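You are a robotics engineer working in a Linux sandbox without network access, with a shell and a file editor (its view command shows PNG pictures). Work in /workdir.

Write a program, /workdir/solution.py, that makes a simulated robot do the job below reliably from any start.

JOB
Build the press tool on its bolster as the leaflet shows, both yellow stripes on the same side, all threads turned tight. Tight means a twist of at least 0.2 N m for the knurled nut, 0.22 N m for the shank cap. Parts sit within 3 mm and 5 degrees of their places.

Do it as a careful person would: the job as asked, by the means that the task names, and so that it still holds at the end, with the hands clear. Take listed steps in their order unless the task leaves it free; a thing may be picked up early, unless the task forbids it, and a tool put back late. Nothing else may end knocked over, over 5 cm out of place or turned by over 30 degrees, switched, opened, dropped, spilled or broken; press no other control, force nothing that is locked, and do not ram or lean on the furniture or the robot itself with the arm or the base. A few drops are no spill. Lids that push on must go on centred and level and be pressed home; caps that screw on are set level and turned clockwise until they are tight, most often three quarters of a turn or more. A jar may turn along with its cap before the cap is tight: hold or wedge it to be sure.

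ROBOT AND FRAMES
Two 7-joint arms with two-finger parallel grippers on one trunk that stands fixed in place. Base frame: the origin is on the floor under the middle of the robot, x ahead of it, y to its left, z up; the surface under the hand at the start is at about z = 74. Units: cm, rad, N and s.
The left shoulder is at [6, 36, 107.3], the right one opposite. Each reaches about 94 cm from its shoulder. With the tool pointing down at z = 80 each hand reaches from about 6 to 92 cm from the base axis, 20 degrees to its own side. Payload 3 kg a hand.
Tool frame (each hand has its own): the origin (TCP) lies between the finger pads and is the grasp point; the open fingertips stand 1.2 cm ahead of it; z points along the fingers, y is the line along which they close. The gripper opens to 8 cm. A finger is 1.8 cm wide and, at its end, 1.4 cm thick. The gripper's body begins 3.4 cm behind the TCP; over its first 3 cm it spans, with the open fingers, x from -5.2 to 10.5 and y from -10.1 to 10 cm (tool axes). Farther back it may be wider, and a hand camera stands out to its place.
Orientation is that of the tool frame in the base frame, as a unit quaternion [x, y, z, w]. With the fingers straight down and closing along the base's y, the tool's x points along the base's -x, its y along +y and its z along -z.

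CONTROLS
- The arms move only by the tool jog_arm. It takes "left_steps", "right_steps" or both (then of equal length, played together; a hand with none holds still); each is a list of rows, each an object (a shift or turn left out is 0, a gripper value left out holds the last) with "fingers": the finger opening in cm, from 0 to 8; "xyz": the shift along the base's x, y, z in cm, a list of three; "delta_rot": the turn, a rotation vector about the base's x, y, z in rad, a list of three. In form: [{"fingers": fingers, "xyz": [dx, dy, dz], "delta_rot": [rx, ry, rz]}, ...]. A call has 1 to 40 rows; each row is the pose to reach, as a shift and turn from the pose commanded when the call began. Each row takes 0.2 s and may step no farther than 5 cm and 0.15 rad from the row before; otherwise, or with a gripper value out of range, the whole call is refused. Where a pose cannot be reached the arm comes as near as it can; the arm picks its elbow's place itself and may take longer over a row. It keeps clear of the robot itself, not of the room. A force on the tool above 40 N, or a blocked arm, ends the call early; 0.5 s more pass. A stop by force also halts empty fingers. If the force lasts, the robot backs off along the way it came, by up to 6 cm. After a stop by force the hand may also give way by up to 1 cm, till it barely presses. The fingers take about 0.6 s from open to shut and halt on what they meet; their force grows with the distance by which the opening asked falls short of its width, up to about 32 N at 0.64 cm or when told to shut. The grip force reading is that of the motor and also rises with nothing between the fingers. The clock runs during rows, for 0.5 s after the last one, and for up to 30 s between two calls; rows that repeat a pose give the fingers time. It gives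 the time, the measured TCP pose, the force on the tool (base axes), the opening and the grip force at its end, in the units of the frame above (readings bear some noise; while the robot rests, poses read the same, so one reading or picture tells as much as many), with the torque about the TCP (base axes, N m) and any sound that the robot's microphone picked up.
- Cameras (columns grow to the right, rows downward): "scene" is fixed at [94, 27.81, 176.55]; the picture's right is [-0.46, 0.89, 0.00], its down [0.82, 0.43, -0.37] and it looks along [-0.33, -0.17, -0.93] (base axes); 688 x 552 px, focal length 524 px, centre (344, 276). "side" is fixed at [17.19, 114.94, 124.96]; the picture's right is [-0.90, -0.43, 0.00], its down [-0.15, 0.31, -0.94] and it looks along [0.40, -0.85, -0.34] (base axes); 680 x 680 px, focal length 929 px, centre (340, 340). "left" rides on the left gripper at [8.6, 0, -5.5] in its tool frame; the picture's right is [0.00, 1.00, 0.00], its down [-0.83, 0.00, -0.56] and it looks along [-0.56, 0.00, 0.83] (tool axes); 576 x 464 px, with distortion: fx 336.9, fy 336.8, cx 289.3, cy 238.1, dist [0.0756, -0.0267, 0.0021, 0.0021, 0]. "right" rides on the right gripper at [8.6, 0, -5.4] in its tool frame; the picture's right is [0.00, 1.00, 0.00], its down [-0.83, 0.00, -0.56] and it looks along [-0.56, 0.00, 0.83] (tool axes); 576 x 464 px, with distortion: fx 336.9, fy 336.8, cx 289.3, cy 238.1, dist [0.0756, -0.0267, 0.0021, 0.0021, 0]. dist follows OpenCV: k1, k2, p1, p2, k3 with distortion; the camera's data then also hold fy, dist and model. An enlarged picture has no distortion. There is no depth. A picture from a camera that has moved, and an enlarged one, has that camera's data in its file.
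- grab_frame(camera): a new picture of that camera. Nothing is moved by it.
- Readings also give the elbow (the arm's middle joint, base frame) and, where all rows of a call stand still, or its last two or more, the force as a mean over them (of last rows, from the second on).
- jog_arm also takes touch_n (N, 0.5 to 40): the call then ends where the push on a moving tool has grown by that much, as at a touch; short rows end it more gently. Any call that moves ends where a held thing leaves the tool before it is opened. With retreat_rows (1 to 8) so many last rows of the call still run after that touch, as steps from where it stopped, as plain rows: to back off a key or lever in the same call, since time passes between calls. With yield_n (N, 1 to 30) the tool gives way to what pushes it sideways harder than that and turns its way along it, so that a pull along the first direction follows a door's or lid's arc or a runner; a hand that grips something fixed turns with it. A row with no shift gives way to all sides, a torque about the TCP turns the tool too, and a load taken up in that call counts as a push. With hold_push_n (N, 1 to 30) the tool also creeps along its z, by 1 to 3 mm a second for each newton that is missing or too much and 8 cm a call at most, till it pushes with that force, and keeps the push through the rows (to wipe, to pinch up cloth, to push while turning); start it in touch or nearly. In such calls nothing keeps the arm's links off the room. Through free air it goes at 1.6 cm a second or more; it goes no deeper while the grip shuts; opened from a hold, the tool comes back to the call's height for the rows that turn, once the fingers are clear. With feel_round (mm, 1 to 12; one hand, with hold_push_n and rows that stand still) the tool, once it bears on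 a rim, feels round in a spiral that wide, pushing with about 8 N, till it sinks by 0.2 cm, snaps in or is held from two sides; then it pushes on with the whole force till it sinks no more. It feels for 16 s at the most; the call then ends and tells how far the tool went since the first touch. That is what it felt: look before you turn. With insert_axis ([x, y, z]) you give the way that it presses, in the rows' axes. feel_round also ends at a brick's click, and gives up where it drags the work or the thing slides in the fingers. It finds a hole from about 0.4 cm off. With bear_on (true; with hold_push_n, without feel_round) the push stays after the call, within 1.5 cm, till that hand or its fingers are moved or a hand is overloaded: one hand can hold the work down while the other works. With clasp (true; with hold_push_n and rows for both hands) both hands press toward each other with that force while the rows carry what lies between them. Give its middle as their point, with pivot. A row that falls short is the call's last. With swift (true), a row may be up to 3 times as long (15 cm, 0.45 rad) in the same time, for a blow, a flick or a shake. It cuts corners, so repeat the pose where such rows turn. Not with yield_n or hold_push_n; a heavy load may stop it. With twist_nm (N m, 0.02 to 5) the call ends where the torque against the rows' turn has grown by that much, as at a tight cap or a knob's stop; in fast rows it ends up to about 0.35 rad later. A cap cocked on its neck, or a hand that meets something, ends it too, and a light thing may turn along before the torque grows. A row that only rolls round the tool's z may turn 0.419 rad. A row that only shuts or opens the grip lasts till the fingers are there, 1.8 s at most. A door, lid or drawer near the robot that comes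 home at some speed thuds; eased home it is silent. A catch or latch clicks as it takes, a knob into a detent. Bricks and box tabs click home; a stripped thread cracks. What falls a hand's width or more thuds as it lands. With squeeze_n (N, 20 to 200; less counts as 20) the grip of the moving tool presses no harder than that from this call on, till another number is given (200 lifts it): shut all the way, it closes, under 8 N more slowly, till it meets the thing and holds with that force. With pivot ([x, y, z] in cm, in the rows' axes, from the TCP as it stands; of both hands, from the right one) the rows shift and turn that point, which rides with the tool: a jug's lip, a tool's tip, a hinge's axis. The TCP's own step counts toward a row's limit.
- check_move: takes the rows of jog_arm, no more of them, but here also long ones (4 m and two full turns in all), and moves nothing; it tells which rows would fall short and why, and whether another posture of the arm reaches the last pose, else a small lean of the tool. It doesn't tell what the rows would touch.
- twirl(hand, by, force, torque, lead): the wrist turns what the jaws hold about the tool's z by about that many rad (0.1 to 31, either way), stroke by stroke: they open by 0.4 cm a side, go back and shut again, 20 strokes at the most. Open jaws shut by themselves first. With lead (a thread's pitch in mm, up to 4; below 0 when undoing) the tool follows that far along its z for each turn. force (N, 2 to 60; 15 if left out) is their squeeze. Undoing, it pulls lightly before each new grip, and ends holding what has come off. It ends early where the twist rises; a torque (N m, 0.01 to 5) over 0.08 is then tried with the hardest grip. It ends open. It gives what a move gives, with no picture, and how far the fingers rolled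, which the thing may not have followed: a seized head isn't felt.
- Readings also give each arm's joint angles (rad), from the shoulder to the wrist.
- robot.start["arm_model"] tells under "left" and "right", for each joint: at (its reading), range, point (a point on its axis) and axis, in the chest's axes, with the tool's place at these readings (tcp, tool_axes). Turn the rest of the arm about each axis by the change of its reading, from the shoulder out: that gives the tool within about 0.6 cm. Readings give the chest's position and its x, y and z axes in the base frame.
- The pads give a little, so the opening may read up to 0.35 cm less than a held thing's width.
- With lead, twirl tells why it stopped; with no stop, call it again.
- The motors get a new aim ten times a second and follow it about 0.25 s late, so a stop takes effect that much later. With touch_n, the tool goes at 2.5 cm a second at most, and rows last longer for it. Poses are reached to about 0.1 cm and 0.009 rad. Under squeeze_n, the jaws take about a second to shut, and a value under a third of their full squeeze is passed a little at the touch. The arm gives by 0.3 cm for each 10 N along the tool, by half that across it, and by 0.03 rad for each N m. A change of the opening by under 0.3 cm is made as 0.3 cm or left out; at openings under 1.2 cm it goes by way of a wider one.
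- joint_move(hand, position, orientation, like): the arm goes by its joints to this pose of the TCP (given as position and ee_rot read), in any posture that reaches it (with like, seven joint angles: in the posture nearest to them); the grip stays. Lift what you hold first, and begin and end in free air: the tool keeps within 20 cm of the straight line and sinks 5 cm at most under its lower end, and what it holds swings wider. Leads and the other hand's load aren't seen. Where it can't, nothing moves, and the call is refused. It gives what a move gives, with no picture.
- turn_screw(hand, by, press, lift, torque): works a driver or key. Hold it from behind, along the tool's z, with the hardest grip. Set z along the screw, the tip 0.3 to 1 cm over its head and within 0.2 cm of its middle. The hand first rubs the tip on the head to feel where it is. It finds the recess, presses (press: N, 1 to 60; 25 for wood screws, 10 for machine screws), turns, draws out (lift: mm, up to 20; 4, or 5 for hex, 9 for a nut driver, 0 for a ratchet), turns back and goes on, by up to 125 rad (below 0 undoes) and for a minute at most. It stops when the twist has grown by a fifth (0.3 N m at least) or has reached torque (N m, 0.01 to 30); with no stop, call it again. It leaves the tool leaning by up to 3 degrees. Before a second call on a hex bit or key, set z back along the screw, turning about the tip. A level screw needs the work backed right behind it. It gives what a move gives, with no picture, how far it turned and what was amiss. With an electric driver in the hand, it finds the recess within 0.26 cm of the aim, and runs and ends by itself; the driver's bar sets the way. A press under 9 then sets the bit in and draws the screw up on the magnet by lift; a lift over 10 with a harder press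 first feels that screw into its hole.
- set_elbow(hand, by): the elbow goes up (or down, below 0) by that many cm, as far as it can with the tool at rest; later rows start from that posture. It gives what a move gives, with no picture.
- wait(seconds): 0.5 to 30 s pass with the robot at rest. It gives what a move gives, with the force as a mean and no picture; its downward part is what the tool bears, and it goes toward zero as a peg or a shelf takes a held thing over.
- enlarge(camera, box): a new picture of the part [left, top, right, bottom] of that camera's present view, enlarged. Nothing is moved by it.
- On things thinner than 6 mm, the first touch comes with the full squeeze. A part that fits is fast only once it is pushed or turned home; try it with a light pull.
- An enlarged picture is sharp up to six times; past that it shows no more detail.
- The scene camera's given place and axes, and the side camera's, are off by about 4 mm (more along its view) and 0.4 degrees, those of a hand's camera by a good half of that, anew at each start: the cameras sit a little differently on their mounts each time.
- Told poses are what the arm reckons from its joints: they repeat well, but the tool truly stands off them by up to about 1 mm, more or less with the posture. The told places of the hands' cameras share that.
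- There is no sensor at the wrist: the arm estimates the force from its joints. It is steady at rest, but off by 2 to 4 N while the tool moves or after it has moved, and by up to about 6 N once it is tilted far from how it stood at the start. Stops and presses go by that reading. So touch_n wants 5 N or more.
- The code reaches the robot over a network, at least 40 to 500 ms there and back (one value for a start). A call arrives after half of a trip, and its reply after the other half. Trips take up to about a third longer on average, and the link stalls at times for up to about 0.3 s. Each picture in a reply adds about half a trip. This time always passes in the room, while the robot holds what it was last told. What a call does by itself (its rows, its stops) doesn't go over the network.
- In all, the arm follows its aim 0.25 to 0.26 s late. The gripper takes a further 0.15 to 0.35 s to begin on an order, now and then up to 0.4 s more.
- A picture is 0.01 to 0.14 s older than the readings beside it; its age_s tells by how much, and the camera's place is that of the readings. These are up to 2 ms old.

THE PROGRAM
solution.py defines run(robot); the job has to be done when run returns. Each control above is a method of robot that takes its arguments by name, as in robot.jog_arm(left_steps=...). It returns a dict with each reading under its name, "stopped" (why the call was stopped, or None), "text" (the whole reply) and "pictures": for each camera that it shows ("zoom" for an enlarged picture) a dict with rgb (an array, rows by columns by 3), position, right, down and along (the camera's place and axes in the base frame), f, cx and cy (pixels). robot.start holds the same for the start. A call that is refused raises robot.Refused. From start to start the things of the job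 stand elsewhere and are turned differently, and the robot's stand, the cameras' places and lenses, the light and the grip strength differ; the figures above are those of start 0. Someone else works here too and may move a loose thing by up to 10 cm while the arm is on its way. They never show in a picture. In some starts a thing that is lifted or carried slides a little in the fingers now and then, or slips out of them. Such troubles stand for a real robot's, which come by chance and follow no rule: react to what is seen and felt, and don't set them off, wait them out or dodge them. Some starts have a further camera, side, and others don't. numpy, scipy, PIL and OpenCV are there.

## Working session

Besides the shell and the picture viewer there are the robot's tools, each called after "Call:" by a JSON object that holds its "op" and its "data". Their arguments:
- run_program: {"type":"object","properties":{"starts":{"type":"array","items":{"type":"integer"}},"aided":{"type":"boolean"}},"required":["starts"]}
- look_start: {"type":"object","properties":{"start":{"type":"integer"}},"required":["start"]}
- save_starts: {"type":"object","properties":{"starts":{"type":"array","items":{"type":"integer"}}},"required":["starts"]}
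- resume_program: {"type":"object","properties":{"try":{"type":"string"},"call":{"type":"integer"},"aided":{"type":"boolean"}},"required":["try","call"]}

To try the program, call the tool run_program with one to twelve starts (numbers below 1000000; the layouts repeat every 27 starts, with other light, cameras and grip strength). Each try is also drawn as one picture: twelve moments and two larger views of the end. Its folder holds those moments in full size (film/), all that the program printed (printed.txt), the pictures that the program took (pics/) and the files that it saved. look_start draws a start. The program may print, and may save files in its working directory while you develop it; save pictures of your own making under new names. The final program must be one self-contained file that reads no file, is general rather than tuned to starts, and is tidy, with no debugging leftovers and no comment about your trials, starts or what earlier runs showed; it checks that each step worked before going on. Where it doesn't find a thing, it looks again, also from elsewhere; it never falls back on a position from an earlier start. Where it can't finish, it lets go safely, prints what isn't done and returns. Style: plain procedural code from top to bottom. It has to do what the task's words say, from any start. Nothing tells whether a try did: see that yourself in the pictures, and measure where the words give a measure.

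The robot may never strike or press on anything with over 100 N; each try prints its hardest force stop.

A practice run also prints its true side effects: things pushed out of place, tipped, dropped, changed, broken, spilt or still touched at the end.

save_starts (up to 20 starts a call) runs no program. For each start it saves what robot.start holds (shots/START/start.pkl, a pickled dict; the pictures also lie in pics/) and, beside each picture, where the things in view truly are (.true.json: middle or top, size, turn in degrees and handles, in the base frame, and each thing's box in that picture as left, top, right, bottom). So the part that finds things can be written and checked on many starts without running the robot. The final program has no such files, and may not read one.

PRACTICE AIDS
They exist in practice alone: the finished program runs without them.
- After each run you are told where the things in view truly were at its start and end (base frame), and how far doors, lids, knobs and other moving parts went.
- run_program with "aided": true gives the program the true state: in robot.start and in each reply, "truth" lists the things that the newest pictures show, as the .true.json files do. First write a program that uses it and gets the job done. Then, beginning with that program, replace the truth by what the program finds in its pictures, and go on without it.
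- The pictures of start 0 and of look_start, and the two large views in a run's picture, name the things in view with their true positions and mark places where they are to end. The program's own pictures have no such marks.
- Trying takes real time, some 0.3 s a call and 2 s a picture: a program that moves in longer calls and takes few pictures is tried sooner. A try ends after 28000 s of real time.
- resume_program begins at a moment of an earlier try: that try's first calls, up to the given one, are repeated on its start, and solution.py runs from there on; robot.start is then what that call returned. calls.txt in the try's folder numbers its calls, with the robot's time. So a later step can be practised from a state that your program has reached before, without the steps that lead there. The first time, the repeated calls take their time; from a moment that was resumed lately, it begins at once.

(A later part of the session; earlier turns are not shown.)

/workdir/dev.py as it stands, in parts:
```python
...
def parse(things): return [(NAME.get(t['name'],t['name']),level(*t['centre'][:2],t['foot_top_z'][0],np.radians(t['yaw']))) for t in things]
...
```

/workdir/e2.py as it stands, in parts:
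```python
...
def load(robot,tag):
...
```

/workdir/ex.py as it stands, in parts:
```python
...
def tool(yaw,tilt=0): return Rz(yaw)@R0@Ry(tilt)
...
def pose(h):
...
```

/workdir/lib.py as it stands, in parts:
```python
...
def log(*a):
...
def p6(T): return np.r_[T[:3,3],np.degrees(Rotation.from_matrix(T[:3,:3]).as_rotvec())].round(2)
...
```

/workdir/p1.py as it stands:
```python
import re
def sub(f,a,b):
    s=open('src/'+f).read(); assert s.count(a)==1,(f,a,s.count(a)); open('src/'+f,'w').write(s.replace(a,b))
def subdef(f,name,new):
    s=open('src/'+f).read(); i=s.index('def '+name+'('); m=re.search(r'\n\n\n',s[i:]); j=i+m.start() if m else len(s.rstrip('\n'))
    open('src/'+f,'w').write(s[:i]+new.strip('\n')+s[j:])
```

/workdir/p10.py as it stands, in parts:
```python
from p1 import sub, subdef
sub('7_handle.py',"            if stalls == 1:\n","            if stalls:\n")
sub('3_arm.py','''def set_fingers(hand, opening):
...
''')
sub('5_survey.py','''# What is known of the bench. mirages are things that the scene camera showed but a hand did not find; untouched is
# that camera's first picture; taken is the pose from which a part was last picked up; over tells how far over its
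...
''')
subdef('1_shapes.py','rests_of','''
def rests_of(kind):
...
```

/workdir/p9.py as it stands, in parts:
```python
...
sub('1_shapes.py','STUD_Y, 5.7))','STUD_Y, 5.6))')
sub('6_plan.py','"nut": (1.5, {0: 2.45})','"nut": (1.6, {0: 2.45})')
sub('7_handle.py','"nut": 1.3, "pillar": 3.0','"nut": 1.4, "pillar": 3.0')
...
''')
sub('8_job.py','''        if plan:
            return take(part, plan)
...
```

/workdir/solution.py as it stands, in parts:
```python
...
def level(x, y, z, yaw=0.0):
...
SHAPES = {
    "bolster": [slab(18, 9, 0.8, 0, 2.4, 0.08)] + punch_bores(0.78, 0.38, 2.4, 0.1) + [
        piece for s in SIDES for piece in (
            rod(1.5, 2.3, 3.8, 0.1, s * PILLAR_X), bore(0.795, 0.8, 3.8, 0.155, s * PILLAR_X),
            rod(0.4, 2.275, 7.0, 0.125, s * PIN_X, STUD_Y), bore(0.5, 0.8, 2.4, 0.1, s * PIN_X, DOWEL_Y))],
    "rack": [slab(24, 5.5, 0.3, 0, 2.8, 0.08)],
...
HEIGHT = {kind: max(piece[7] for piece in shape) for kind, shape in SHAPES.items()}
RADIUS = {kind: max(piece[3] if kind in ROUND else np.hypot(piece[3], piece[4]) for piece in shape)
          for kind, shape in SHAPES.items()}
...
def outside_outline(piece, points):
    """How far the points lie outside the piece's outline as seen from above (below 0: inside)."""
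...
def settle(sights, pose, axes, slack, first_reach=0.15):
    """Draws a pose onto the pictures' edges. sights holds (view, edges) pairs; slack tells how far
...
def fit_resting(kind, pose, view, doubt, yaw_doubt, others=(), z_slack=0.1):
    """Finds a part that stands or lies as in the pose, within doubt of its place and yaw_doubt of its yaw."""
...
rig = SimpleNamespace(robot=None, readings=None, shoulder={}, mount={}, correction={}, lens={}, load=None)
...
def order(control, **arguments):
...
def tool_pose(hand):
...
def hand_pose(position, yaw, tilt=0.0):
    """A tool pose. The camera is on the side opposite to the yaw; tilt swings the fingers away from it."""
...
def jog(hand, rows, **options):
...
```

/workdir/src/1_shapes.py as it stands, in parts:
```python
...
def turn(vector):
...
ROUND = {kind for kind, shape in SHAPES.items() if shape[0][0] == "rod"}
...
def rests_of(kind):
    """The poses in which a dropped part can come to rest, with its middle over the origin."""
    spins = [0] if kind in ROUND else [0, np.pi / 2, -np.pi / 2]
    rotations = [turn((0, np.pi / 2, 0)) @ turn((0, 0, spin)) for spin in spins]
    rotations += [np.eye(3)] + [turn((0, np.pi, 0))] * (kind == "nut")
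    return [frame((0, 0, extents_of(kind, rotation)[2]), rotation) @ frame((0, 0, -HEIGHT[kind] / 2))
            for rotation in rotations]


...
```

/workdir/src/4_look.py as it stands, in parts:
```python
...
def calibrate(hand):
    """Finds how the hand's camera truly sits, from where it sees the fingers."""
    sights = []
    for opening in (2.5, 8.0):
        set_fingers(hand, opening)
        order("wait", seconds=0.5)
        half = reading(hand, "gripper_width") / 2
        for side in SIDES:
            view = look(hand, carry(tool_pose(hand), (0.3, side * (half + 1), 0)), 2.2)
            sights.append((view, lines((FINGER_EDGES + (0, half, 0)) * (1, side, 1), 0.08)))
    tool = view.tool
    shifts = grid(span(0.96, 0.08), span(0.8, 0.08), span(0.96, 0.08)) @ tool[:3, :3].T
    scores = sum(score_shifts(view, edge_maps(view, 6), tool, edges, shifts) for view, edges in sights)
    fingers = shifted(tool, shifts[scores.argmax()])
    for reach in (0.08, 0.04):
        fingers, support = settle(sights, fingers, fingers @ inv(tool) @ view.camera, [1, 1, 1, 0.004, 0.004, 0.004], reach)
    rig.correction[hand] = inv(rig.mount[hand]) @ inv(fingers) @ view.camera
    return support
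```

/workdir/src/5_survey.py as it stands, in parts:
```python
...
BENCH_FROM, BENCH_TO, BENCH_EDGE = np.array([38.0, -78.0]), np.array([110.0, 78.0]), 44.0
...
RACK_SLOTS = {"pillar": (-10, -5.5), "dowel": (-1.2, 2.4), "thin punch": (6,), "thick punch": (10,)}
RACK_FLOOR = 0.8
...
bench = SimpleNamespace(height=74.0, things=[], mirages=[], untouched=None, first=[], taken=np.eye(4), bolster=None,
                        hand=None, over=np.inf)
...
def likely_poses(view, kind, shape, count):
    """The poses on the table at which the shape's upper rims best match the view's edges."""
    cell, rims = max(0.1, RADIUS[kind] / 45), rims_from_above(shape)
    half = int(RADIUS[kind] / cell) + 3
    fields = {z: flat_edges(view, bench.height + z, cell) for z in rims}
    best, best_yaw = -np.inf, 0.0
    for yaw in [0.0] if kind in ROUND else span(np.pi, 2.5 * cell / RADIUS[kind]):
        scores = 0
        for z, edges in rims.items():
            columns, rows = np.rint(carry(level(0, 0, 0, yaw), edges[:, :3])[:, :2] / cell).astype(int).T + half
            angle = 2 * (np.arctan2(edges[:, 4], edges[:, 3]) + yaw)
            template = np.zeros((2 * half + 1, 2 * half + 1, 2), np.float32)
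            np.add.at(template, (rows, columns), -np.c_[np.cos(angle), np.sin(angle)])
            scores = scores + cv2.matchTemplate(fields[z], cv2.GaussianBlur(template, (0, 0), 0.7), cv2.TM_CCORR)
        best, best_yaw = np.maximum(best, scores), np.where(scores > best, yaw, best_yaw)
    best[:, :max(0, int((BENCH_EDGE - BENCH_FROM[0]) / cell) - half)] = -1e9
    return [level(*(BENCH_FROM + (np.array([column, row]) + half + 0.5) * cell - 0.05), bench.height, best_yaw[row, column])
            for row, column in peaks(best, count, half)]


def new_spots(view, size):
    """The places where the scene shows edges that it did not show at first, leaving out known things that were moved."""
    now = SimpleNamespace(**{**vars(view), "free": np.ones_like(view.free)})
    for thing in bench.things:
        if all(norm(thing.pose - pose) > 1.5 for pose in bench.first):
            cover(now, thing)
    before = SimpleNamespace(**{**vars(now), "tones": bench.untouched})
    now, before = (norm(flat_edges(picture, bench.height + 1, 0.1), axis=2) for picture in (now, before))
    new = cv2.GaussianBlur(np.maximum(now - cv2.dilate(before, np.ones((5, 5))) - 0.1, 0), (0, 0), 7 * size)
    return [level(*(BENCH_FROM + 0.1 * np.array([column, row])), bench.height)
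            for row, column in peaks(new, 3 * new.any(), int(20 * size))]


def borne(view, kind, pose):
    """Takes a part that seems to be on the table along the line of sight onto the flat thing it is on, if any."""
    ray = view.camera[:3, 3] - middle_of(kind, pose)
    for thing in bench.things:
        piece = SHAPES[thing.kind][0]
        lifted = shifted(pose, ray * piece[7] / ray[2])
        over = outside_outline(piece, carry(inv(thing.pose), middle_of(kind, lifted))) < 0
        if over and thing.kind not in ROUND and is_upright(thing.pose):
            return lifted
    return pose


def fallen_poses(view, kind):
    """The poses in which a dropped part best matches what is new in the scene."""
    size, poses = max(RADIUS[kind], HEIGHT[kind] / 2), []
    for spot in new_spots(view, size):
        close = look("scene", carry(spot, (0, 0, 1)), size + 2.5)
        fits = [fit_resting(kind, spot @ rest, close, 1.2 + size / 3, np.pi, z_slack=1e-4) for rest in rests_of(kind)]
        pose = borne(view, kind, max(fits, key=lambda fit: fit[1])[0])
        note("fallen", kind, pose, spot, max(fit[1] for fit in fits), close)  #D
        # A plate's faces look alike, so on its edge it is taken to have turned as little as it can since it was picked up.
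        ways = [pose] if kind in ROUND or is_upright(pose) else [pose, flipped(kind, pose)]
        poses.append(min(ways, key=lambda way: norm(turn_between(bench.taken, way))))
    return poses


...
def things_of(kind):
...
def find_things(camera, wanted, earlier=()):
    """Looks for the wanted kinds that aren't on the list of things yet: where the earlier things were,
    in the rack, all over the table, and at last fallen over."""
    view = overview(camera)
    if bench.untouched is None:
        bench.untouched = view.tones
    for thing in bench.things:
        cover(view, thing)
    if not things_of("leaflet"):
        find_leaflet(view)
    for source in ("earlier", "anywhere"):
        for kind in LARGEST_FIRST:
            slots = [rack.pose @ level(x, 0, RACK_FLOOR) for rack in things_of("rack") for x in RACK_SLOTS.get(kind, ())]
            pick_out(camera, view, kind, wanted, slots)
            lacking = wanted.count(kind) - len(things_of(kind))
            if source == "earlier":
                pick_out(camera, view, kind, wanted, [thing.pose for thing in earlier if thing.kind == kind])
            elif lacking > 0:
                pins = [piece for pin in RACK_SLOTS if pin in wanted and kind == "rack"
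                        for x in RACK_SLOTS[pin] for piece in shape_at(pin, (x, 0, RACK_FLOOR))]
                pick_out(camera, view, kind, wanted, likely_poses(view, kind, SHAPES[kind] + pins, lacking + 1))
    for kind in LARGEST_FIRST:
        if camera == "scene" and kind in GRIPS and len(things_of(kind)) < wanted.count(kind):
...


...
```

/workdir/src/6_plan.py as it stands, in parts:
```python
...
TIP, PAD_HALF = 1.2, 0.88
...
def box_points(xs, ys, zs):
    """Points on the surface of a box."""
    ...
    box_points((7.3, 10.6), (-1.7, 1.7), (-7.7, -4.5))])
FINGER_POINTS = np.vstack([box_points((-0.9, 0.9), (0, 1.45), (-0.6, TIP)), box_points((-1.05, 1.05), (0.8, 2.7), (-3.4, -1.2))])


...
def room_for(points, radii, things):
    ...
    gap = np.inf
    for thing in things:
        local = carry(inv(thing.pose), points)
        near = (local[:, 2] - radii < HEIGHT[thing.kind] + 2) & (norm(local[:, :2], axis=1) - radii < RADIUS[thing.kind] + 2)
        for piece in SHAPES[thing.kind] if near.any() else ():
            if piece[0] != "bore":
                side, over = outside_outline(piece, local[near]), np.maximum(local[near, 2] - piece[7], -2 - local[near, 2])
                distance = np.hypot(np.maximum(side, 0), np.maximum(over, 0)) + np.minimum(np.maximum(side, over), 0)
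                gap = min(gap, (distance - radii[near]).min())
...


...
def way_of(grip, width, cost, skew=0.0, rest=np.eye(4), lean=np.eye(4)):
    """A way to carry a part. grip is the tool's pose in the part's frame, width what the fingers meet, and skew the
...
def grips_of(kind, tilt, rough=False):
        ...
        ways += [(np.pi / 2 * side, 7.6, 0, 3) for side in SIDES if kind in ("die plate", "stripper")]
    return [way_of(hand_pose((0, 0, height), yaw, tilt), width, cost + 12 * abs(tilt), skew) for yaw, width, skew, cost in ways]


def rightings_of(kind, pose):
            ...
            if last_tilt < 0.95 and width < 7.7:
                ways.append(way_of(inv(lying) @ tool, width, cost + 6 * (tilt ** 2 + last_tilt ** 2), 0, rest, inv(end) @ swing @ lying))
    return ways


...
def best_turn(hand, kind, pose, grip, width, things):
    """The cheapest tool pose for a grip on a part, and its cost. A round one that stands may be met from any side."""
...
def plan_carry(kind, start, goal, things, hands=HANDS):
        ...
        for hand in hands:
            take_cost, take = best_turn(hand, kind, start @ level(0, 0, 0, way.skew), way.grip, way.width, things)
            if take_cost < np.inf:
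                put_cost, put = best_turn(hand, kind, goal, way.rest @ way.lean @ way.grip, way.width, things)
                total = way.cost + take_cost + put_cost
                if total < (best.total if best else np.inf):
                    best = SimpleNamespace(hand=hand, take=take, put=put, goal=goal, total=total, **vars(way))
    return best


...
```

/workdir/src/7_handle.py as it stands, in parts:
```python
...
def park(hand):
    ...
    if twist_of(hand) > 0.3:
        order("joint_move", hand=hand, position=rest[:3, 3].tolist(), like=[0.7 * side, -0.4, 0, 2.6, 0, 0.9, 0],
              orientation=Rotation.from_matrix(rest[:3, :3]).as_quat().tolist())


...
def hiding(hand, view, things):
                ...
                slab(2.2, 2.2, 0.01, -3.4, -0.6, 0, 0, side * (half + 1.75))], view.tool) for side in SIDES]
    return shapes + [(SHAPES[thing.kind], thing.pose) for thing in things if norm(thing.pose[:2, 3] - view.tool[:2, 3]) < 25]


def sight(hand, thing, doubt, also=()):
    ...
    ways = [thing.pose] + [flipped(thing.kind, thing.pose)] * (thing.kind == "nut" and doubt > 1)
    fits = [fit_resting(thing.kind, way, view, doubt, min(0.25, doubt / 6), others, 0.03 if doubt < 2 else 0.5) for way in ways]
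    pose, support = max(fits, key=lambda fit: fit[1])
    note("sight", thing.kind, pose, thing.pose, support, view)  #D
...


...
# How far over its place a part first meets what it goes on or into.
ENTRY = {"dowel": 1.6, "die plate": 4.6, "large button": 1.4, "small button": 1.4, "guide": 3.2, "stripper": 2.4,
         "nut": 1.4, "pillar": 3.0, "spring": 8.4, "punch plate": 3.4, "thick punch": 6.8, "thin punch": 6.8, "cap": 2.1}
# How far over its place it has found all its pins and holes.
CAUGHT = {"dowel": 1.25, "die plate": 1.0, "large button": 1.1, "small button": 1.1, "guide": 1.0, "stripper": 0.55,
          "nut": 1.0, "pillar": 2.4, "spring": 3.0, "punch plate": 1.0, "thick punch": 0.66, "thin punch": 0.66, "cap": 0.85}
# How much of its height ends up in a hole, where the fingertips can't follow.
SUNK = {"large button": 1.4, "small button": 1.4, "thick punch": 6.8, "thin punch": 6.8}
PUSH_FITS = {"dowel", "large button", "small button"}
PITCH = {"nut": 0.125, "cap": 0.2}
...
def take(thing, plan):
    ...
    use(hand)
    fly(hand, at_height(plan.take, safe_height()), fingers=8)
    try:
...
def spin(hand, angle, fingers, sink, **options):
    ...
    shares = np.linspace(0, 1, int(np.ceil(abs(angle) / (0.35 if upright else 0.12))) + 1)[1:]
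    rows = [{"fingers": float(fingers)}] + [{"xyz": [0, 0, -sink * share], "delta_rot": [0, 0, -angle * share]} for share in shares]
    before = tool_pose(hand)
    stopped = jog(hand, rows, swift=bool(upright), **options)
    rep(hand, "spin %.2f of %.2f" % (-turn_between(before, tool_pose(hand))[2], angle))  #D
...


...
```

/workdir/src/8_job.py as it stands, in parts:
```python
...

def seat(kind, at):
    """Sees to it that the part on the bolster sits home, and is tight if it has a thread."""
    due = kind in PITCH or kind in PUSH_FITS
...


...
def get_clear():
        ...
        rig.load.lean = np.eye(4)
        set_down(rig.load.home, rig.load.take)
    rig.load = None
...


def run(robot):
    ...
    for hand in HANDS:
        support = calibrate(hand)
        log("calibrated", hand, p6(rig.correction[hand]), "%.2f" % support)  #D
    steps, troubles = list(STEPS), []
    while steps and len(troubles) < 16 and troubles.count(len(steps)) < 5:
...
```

```bash
cd /workdir; cat > p11.py <<'EOF'
from p1 import sub, subdef
sub('4_look.py','''    for reach in (0.08, 0.04):
        fingers, support = settle(sights, fingers, fingers @ inv(tool) @ view.camera, [1, 1, 1, 0.004, 0.004, 0.004], reach)
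    rig.correction[hand] = inv(rig.mount[hand]) @ inv(fingers) @ view.camera
    return support
''','''    for reach in (0.08, 0.04):
        axes = fingers @ inv(tool) @ view.camera
        fingers, support = settle(sights, fingers, axes, [1, 1, 1, 0.004, 0.004, 0.004], reach)
    if support > 0.5:
        rig.correction[hand] = inv(rig.mount[hand]) @ inv(fingers) @ view.camera
    log("calibrated", hand, p6(rig.correction[hand]), "%.2f" % support)  #D
''')
sub('8_job.py','''        support = calibrate(hand)
        log("calibrated", hand, p6(rig.correction[hand]), "%.2f" % support)  #D
''','''        calibrate(hand)
''')
sub('5_survey.py','''    return [level(*(BENCH_FROM + (np.array([column, row]) + half + 0.5) * cell - 0.05), bench.height, best_yaw[row, column])
''','''    corner = BENCH_FROM + (half + 0.5) * cell - 0.05
    return [level(*(corner + cell * np.array([column, row])), bench.height, best_yaw[row, column])
''')
sub('5_survey.py','''"""The places where the scene shows edges that it did not show at first, leaving out known things that were moved."""''',
'''"""The places where the scene shows edges that it did not show at first, apart from known things that moved."""''')
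sub('5_survey.py','''# A plate's faces look alike, so on its edge it is taken to have turned as little as it can since it was picked up.''',
'''# A plate's faces look alike, so one on its edge is taken to have turned least since it was picked up.''')
sub('5_survey.py','''            slots = [rack.pose @ level(x, 0, RACK_FLOOR) for rack in things_of("rack") for x in RACK_SLOTS.get(kind, ())]
''','''            slots = [rack.pose @ level(x, 0, RACK_FLOOR)
                     for rack in things_of("rack") for x in RACK_SLOTS.get(kind, ())]
''')
sub('6_plan.py','''FINGER_POINTS = np.vstack([box_points((-0.9, 0.9), (0, 1.45), (-0.6, TIP)), box_points(''','''FINGER_POINTS = np.vstack([
    box_points((-0.9, 0.9), (0, 1.45), (-0.6, TIP)), box_points(''')
sub('6_plan.py','''        near = (local[:, 2] - radii < HEIGHT[thing.kind] + 2) & (norm(local[:, :2], axis=1) - radii < RADIUS[thing.kind] + 2)
''','''        beyond = np.maximum(local[:, 2] - HEIGHT[thing.kind], norm(local[:, :2], axis=1) - RADIUS[thing.kind])
        near = beyond - radii < 2
''')
sub('6_plan.py','''                side, over = outside_outline(piece, local[near]), np.maximum(local[near, 2] - piece[7], -2 - local[near, 2])
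''','''                side = outside_outline(piece, local[near])
                over = np.maximum(local[near, 2] - piece[7], -2 - local[near, 2])
''')
sub('6_plan.py','''    return [way_of(hand_pose((0, 0, height), yaw, tilt), width, cost + 12 * abs(tilt), skew) for yaw''','''    return [way_of(hand_pose((0, 0, height), yaw, tilt), width, cost + 12 * abs(tilt), skew)
            for yaw''')
sub('6_plan.py','''                ways.append(way_of(inv(lying) @ tool, width, cost + 6 * (tilt ** 2 + last_tilt ** 2), 0, rest, inv(end) @ swing @ lying))
''','''                ways.append(way_of(inv(lying) @ tool, width, cost + 6 * (tilt ** 2 + last_tilt ** 2),
                                   rest=rest, lean=inv(end) @ swing @ lying))
''')
sub('7_handle.py','''    return shapes + [(SHAPES[thing.kind], thing.pose) for thing in things if norm(thing.pose[:2, 3] - view.tool[:2, 3]) < 25]
''','''    near = [thing for thing in things if norm(thing.pose[:2, 3] - view.tool[:2, 3]) < 25]
    return shapes + [(SHAPES[thing.kind], thing.pose) for thing in near]
''')
sub('7_handle.py','''    fits = [fit_resting(thing.kind, way, view, doubt, min(0.25, doubt / 6), others, 0.03 if doubt < 2 else 0.5) for way in ways]
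''','''    z_slack = 0.03 if doubt < 2 else 0.5
    fits = [fit_resting(thing.kind, way, view, doubt, min(0.25, doubt / 6), others, z_slack) for way in ways]
''')
s=open('src/7_handle.py').read()
i=s.index('ENTRY = {'); j=s.index('# How much of its height')
s=s[:i]+'''ENTRY = {"dowel": 1.6, "die plate": 4.6, "large button": 1.4, "small button": 1.4, "guide": 3.2, "stripper": 2.4,
         "nut": 1.4, "pillar": 3.0, "spring": 8.4, "punch plate": 3.4, "thick punch": 6.8, "thin punch": 6.8,
         "cap": 2.1}
# How far over its place it has found all its pins and holes.
CAUGHT = {"dowel": 1.25, "die plate": 1.0, "large button": 1.1, "small button": 1.1, "guide": 1.0, "stripper": 0.55,
          "nut": 1.0, "pillar": 2.4, "spring": 3.0, "punch plate": 1.0, "thick punch": 0.66, "thin punch": 0.66,
          "cap": 0.85}
'''+s[j:]
open('src/7_handle.py','w').write(s)
sub('7_handle.py','''    rows = [{"fingers": float(fingers)}] + [{"xyz": [0, 0, -sink * share], "delta_rot": [0, 0, -angle * share]} for share in shares]
    before = tool_pose(hand)
    stopped = jog(hand, rows, swift''','''    rows = [{"xyz": [0, 0, -sink * share], "delta_rot": [0, 0, -angle * share]} for share in shares]
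    before = tool_pose(hand)
    stopped = jog(hand, [{"fingers": float(fingers)}] + rows, swift''')
sub('7_handle.py','''        order("joint_move", hand=hand, position=rest[:3, 3].tolist(), like=[0.7 * side, -0.4, 0, 2.6, 0, 0.9, 0],
              orientation=Rotation.from_matrix(rest[:3, :3]).as_quat().tolist())
''','''        with suppress(rig.robot.Refused):
            order("joint_move", hand=hand, position=rest[:3, 3].tolist(), like=[0.7 * side, -0.4, 0, 2.6, 0, 0.9, 0],
                  orientation=Rotation.from_matrix(rest[:3, :3]).as_quat().tolist())
''')
EOF
python3 p11.py; python3 build.py final; awk 'length>120{print NR": "length}' solution.py; python3 - <<'EOF'
import ast,builtins
src=open('/workdir/solution.py').read(); t=ast.parse(src)
top=set()
for n in t.body:
    if isinstance(n,(ast.FunctionDef,ast.ClassDef)): top.add(n.name)
    elif isinstance(n,ast.Assign):
        for x in n.targets:
            for y in ast.walk(x):
                if isinstance(y,ast.Name): top.add(y.id)
    elif isinstance(n,(ast.Import,ast.ImportFrom)):
        for a in n.names: top.add(a.asname or a.name)
loads=[n.id for n in ast.walk(t) if isinstance(n,ast.Name) and isinstance(n.ctx,ast.Load)]
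print('unused top',[x for x in top if x not in loads])
for f in t.body:
    if isinstance(f,ast.FunctionDef):
        st={n.id for n in ast.walk(f) if isinstance(n,ast.Name) and isinstance(n.ctx,ast.Store)}|{a.arg for n in ast.walk(f) if isinstance(n,ast.arguments) for a in n.args+([n.vararg] if n.vararg else [])+([n.kwarg] if n.kwarg else [])+n.kwonlyargs}|{n.name for n in ast.walk(f) if isinstance(n,ast.ExceptHandler)}
        ld={n.id for n in ast.walk(f) if isinstance(n,ast.Name) and isinstance(n.ctx,ast.Load)}
        u=[x for x in st-ld if x and x!='_']; m=[x for x in ld-st-top if not hasattr(builtins,x)]; sh=[x for x in st&top]
        if u or m or sh: print(f.name,'unused',u,'missing',m,'shadow',sh)
EOF
cat t_plan.py; python3 build.py; ls lay | head -30 | tr '\n' ' '
```

```text
unused top ['run']
rests_of unused [] missing [] shadow ['spin']
settle unused [] missing [] shadow ['borne']
plan_carry unused [] missing [] shadow ['take']
height_over unused [] missing [] shadow ['seat']
put_on unused [] missing [] shadow ['seat']
fetch unused [] missing [] shadow ['seat']
from dev import *
import time,sys,copy
S0=list(SHAPES['bolster'])
for s in map(int,sys.argv[1:]):
    SHAPES['bolster'][:]=S0; HEIGHT['bolster']=7
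    fake(s); bench.things=[SimpleNamespace(kind=k,pose=T) for k,T in pickle.load(open(f'lay/{s}.pkl','rb'))]; bench.bolster=[t for t in bench.things if t.kind=='bolster'][0]; out=[]; t0=time.time()
    tl=lambda h,T:int(round(np.degrees(np.arcsin(-T[2,0]))))
    for kind,at in STEPS:
        seat=bench.bolster.pose@level(*at); goal=raised(seat,.8*(kind in SUNK))
        try:
          for k in range(6):
            parts=[t for t in bench.things if t.kind==kind]
            if not parts: break
            p,th=min([(plan_carry(kind,t.pose,goal,others_than(t)),t) for t in parts],key=lambda x:x[0].total if x[0] else 1e9)
            if p:
                if p.total>4.5: out.append('%s:%s%d(%.0f)'%(kind,p.hand[0],tl(p.hand,p.take),p.total))
                bench.things=others_than(th); break
            th,p=plan_detour(parts,goal); out.append('DETOUR %s %s%d(%.0f)'%(th.kind,p.hand[0],tl(p.hand,p.take),p.total)); th.pose=p.goal
          if kind in PITCH:
            h,T,st=plan_strokes(kind,seat,bench.things)
            if st<2.9 or tl(h,T): out.append('turn %s %s%d %.1f'%(kind,h[0],tl(h,T),st))
          if kind in PUSH_FITS:
            h,T=plan_press(kind,seat,bench.things)
            if tl(h,T): out.append('press %s %d'%(kind,tl(h,T)))
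        except Trouble as e: out.append('FAIL '+str(e))
        build_on(kind,at)
    print(s,'%.0fs'%(time.time()-t0),', '.join(out),flush=True)
0.pkl 1.pkl 10.pkl 11.pkl 12.pkl 13.pkl 14.pkl 15.pkl 16.pkl 17.pkl 18.pkl 19.pkl 2.pkl 3.pkl 4.pkl 5.pkl 6.pkl 7.pkl 8.pkl 9.pkl 
```

```bash
cd /workdir; cat > p12.py <<'EOF'
from p1 import sub
sub('1_shapes.py','''    spins = [0] if kind in ROUND else [0, np.pi / 2, -np.pi / 2]
    rotations = [turn((0, np.pi / 2, 0)) @ turn((0, 0, spin)) for spin in spins]''','''    yaws = [0] if kind in ROUND else [0, np.pi / 2, -np.pi / 2]
    rotations = [turn((0, np.pi / 2, 0)) @ turn((0, 0, yaw)) for yaw in yaws]''')
sub('5_survey.py','def borne(view','def on_its_floor(view'); sub('5_survey.py','pose = borne(view','pose = on_its_floor(view')
sub('6_plan.py','''            take_cost, take = best_turn(hand, kind, start @ level(0, 0, 0, way.skew), way.grip, way.width, things)
            if take_cost < np.inf:''','''            pick_cost, pick = best_turn(hand, kind, start @ level(0, 0, 0, way.skew), way.grip, way.width, things)
            if pick_cost < np.inf:''')
sub('6_plan.py','way.cost + take_cost + put_cost','way.cost + pick_cost + put_cost'); sub('6_plan.py','take=take,','pick=pick,')
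import re
for f in ('7_handle.py','8_job.py'):
    s=open('src/'+f).read(); s=s.replace('plan.take','plan.pick').replace('rig.load.take','rig.load.pick'); open('src/'+f,'w').write(s)
sub('8_job.py','def seat(kind, at):','def see_home(kind, at):'); sub('8_job.py','    seat(kind, at)\n','    see_home(kind, at)\n')
EOF
python3 p12.py; sed -i 's/p\.take/p.pick/g' t_plan.py t_fall.py; grep -n "\.take\b" src/*; python3 build.py; python3 t_plan.py 0 3; python3 build.py final; cp solution.py final_v1.py; rm -rf src_bak5; cp -r src src_bak5
```

```text
0 12s die plate:l0(5), DETOUR pillar l0(0), DETOUR pillar l0(0), guide:l-27(16)
3 9s dowel:l23(10), press dowel -6, DETOUR die plate l0(0), guide:l-23(7), DETOUR stripper r0(3), turn nut r12 1.7, pillar:l-31(8), spring:r18(7)
```

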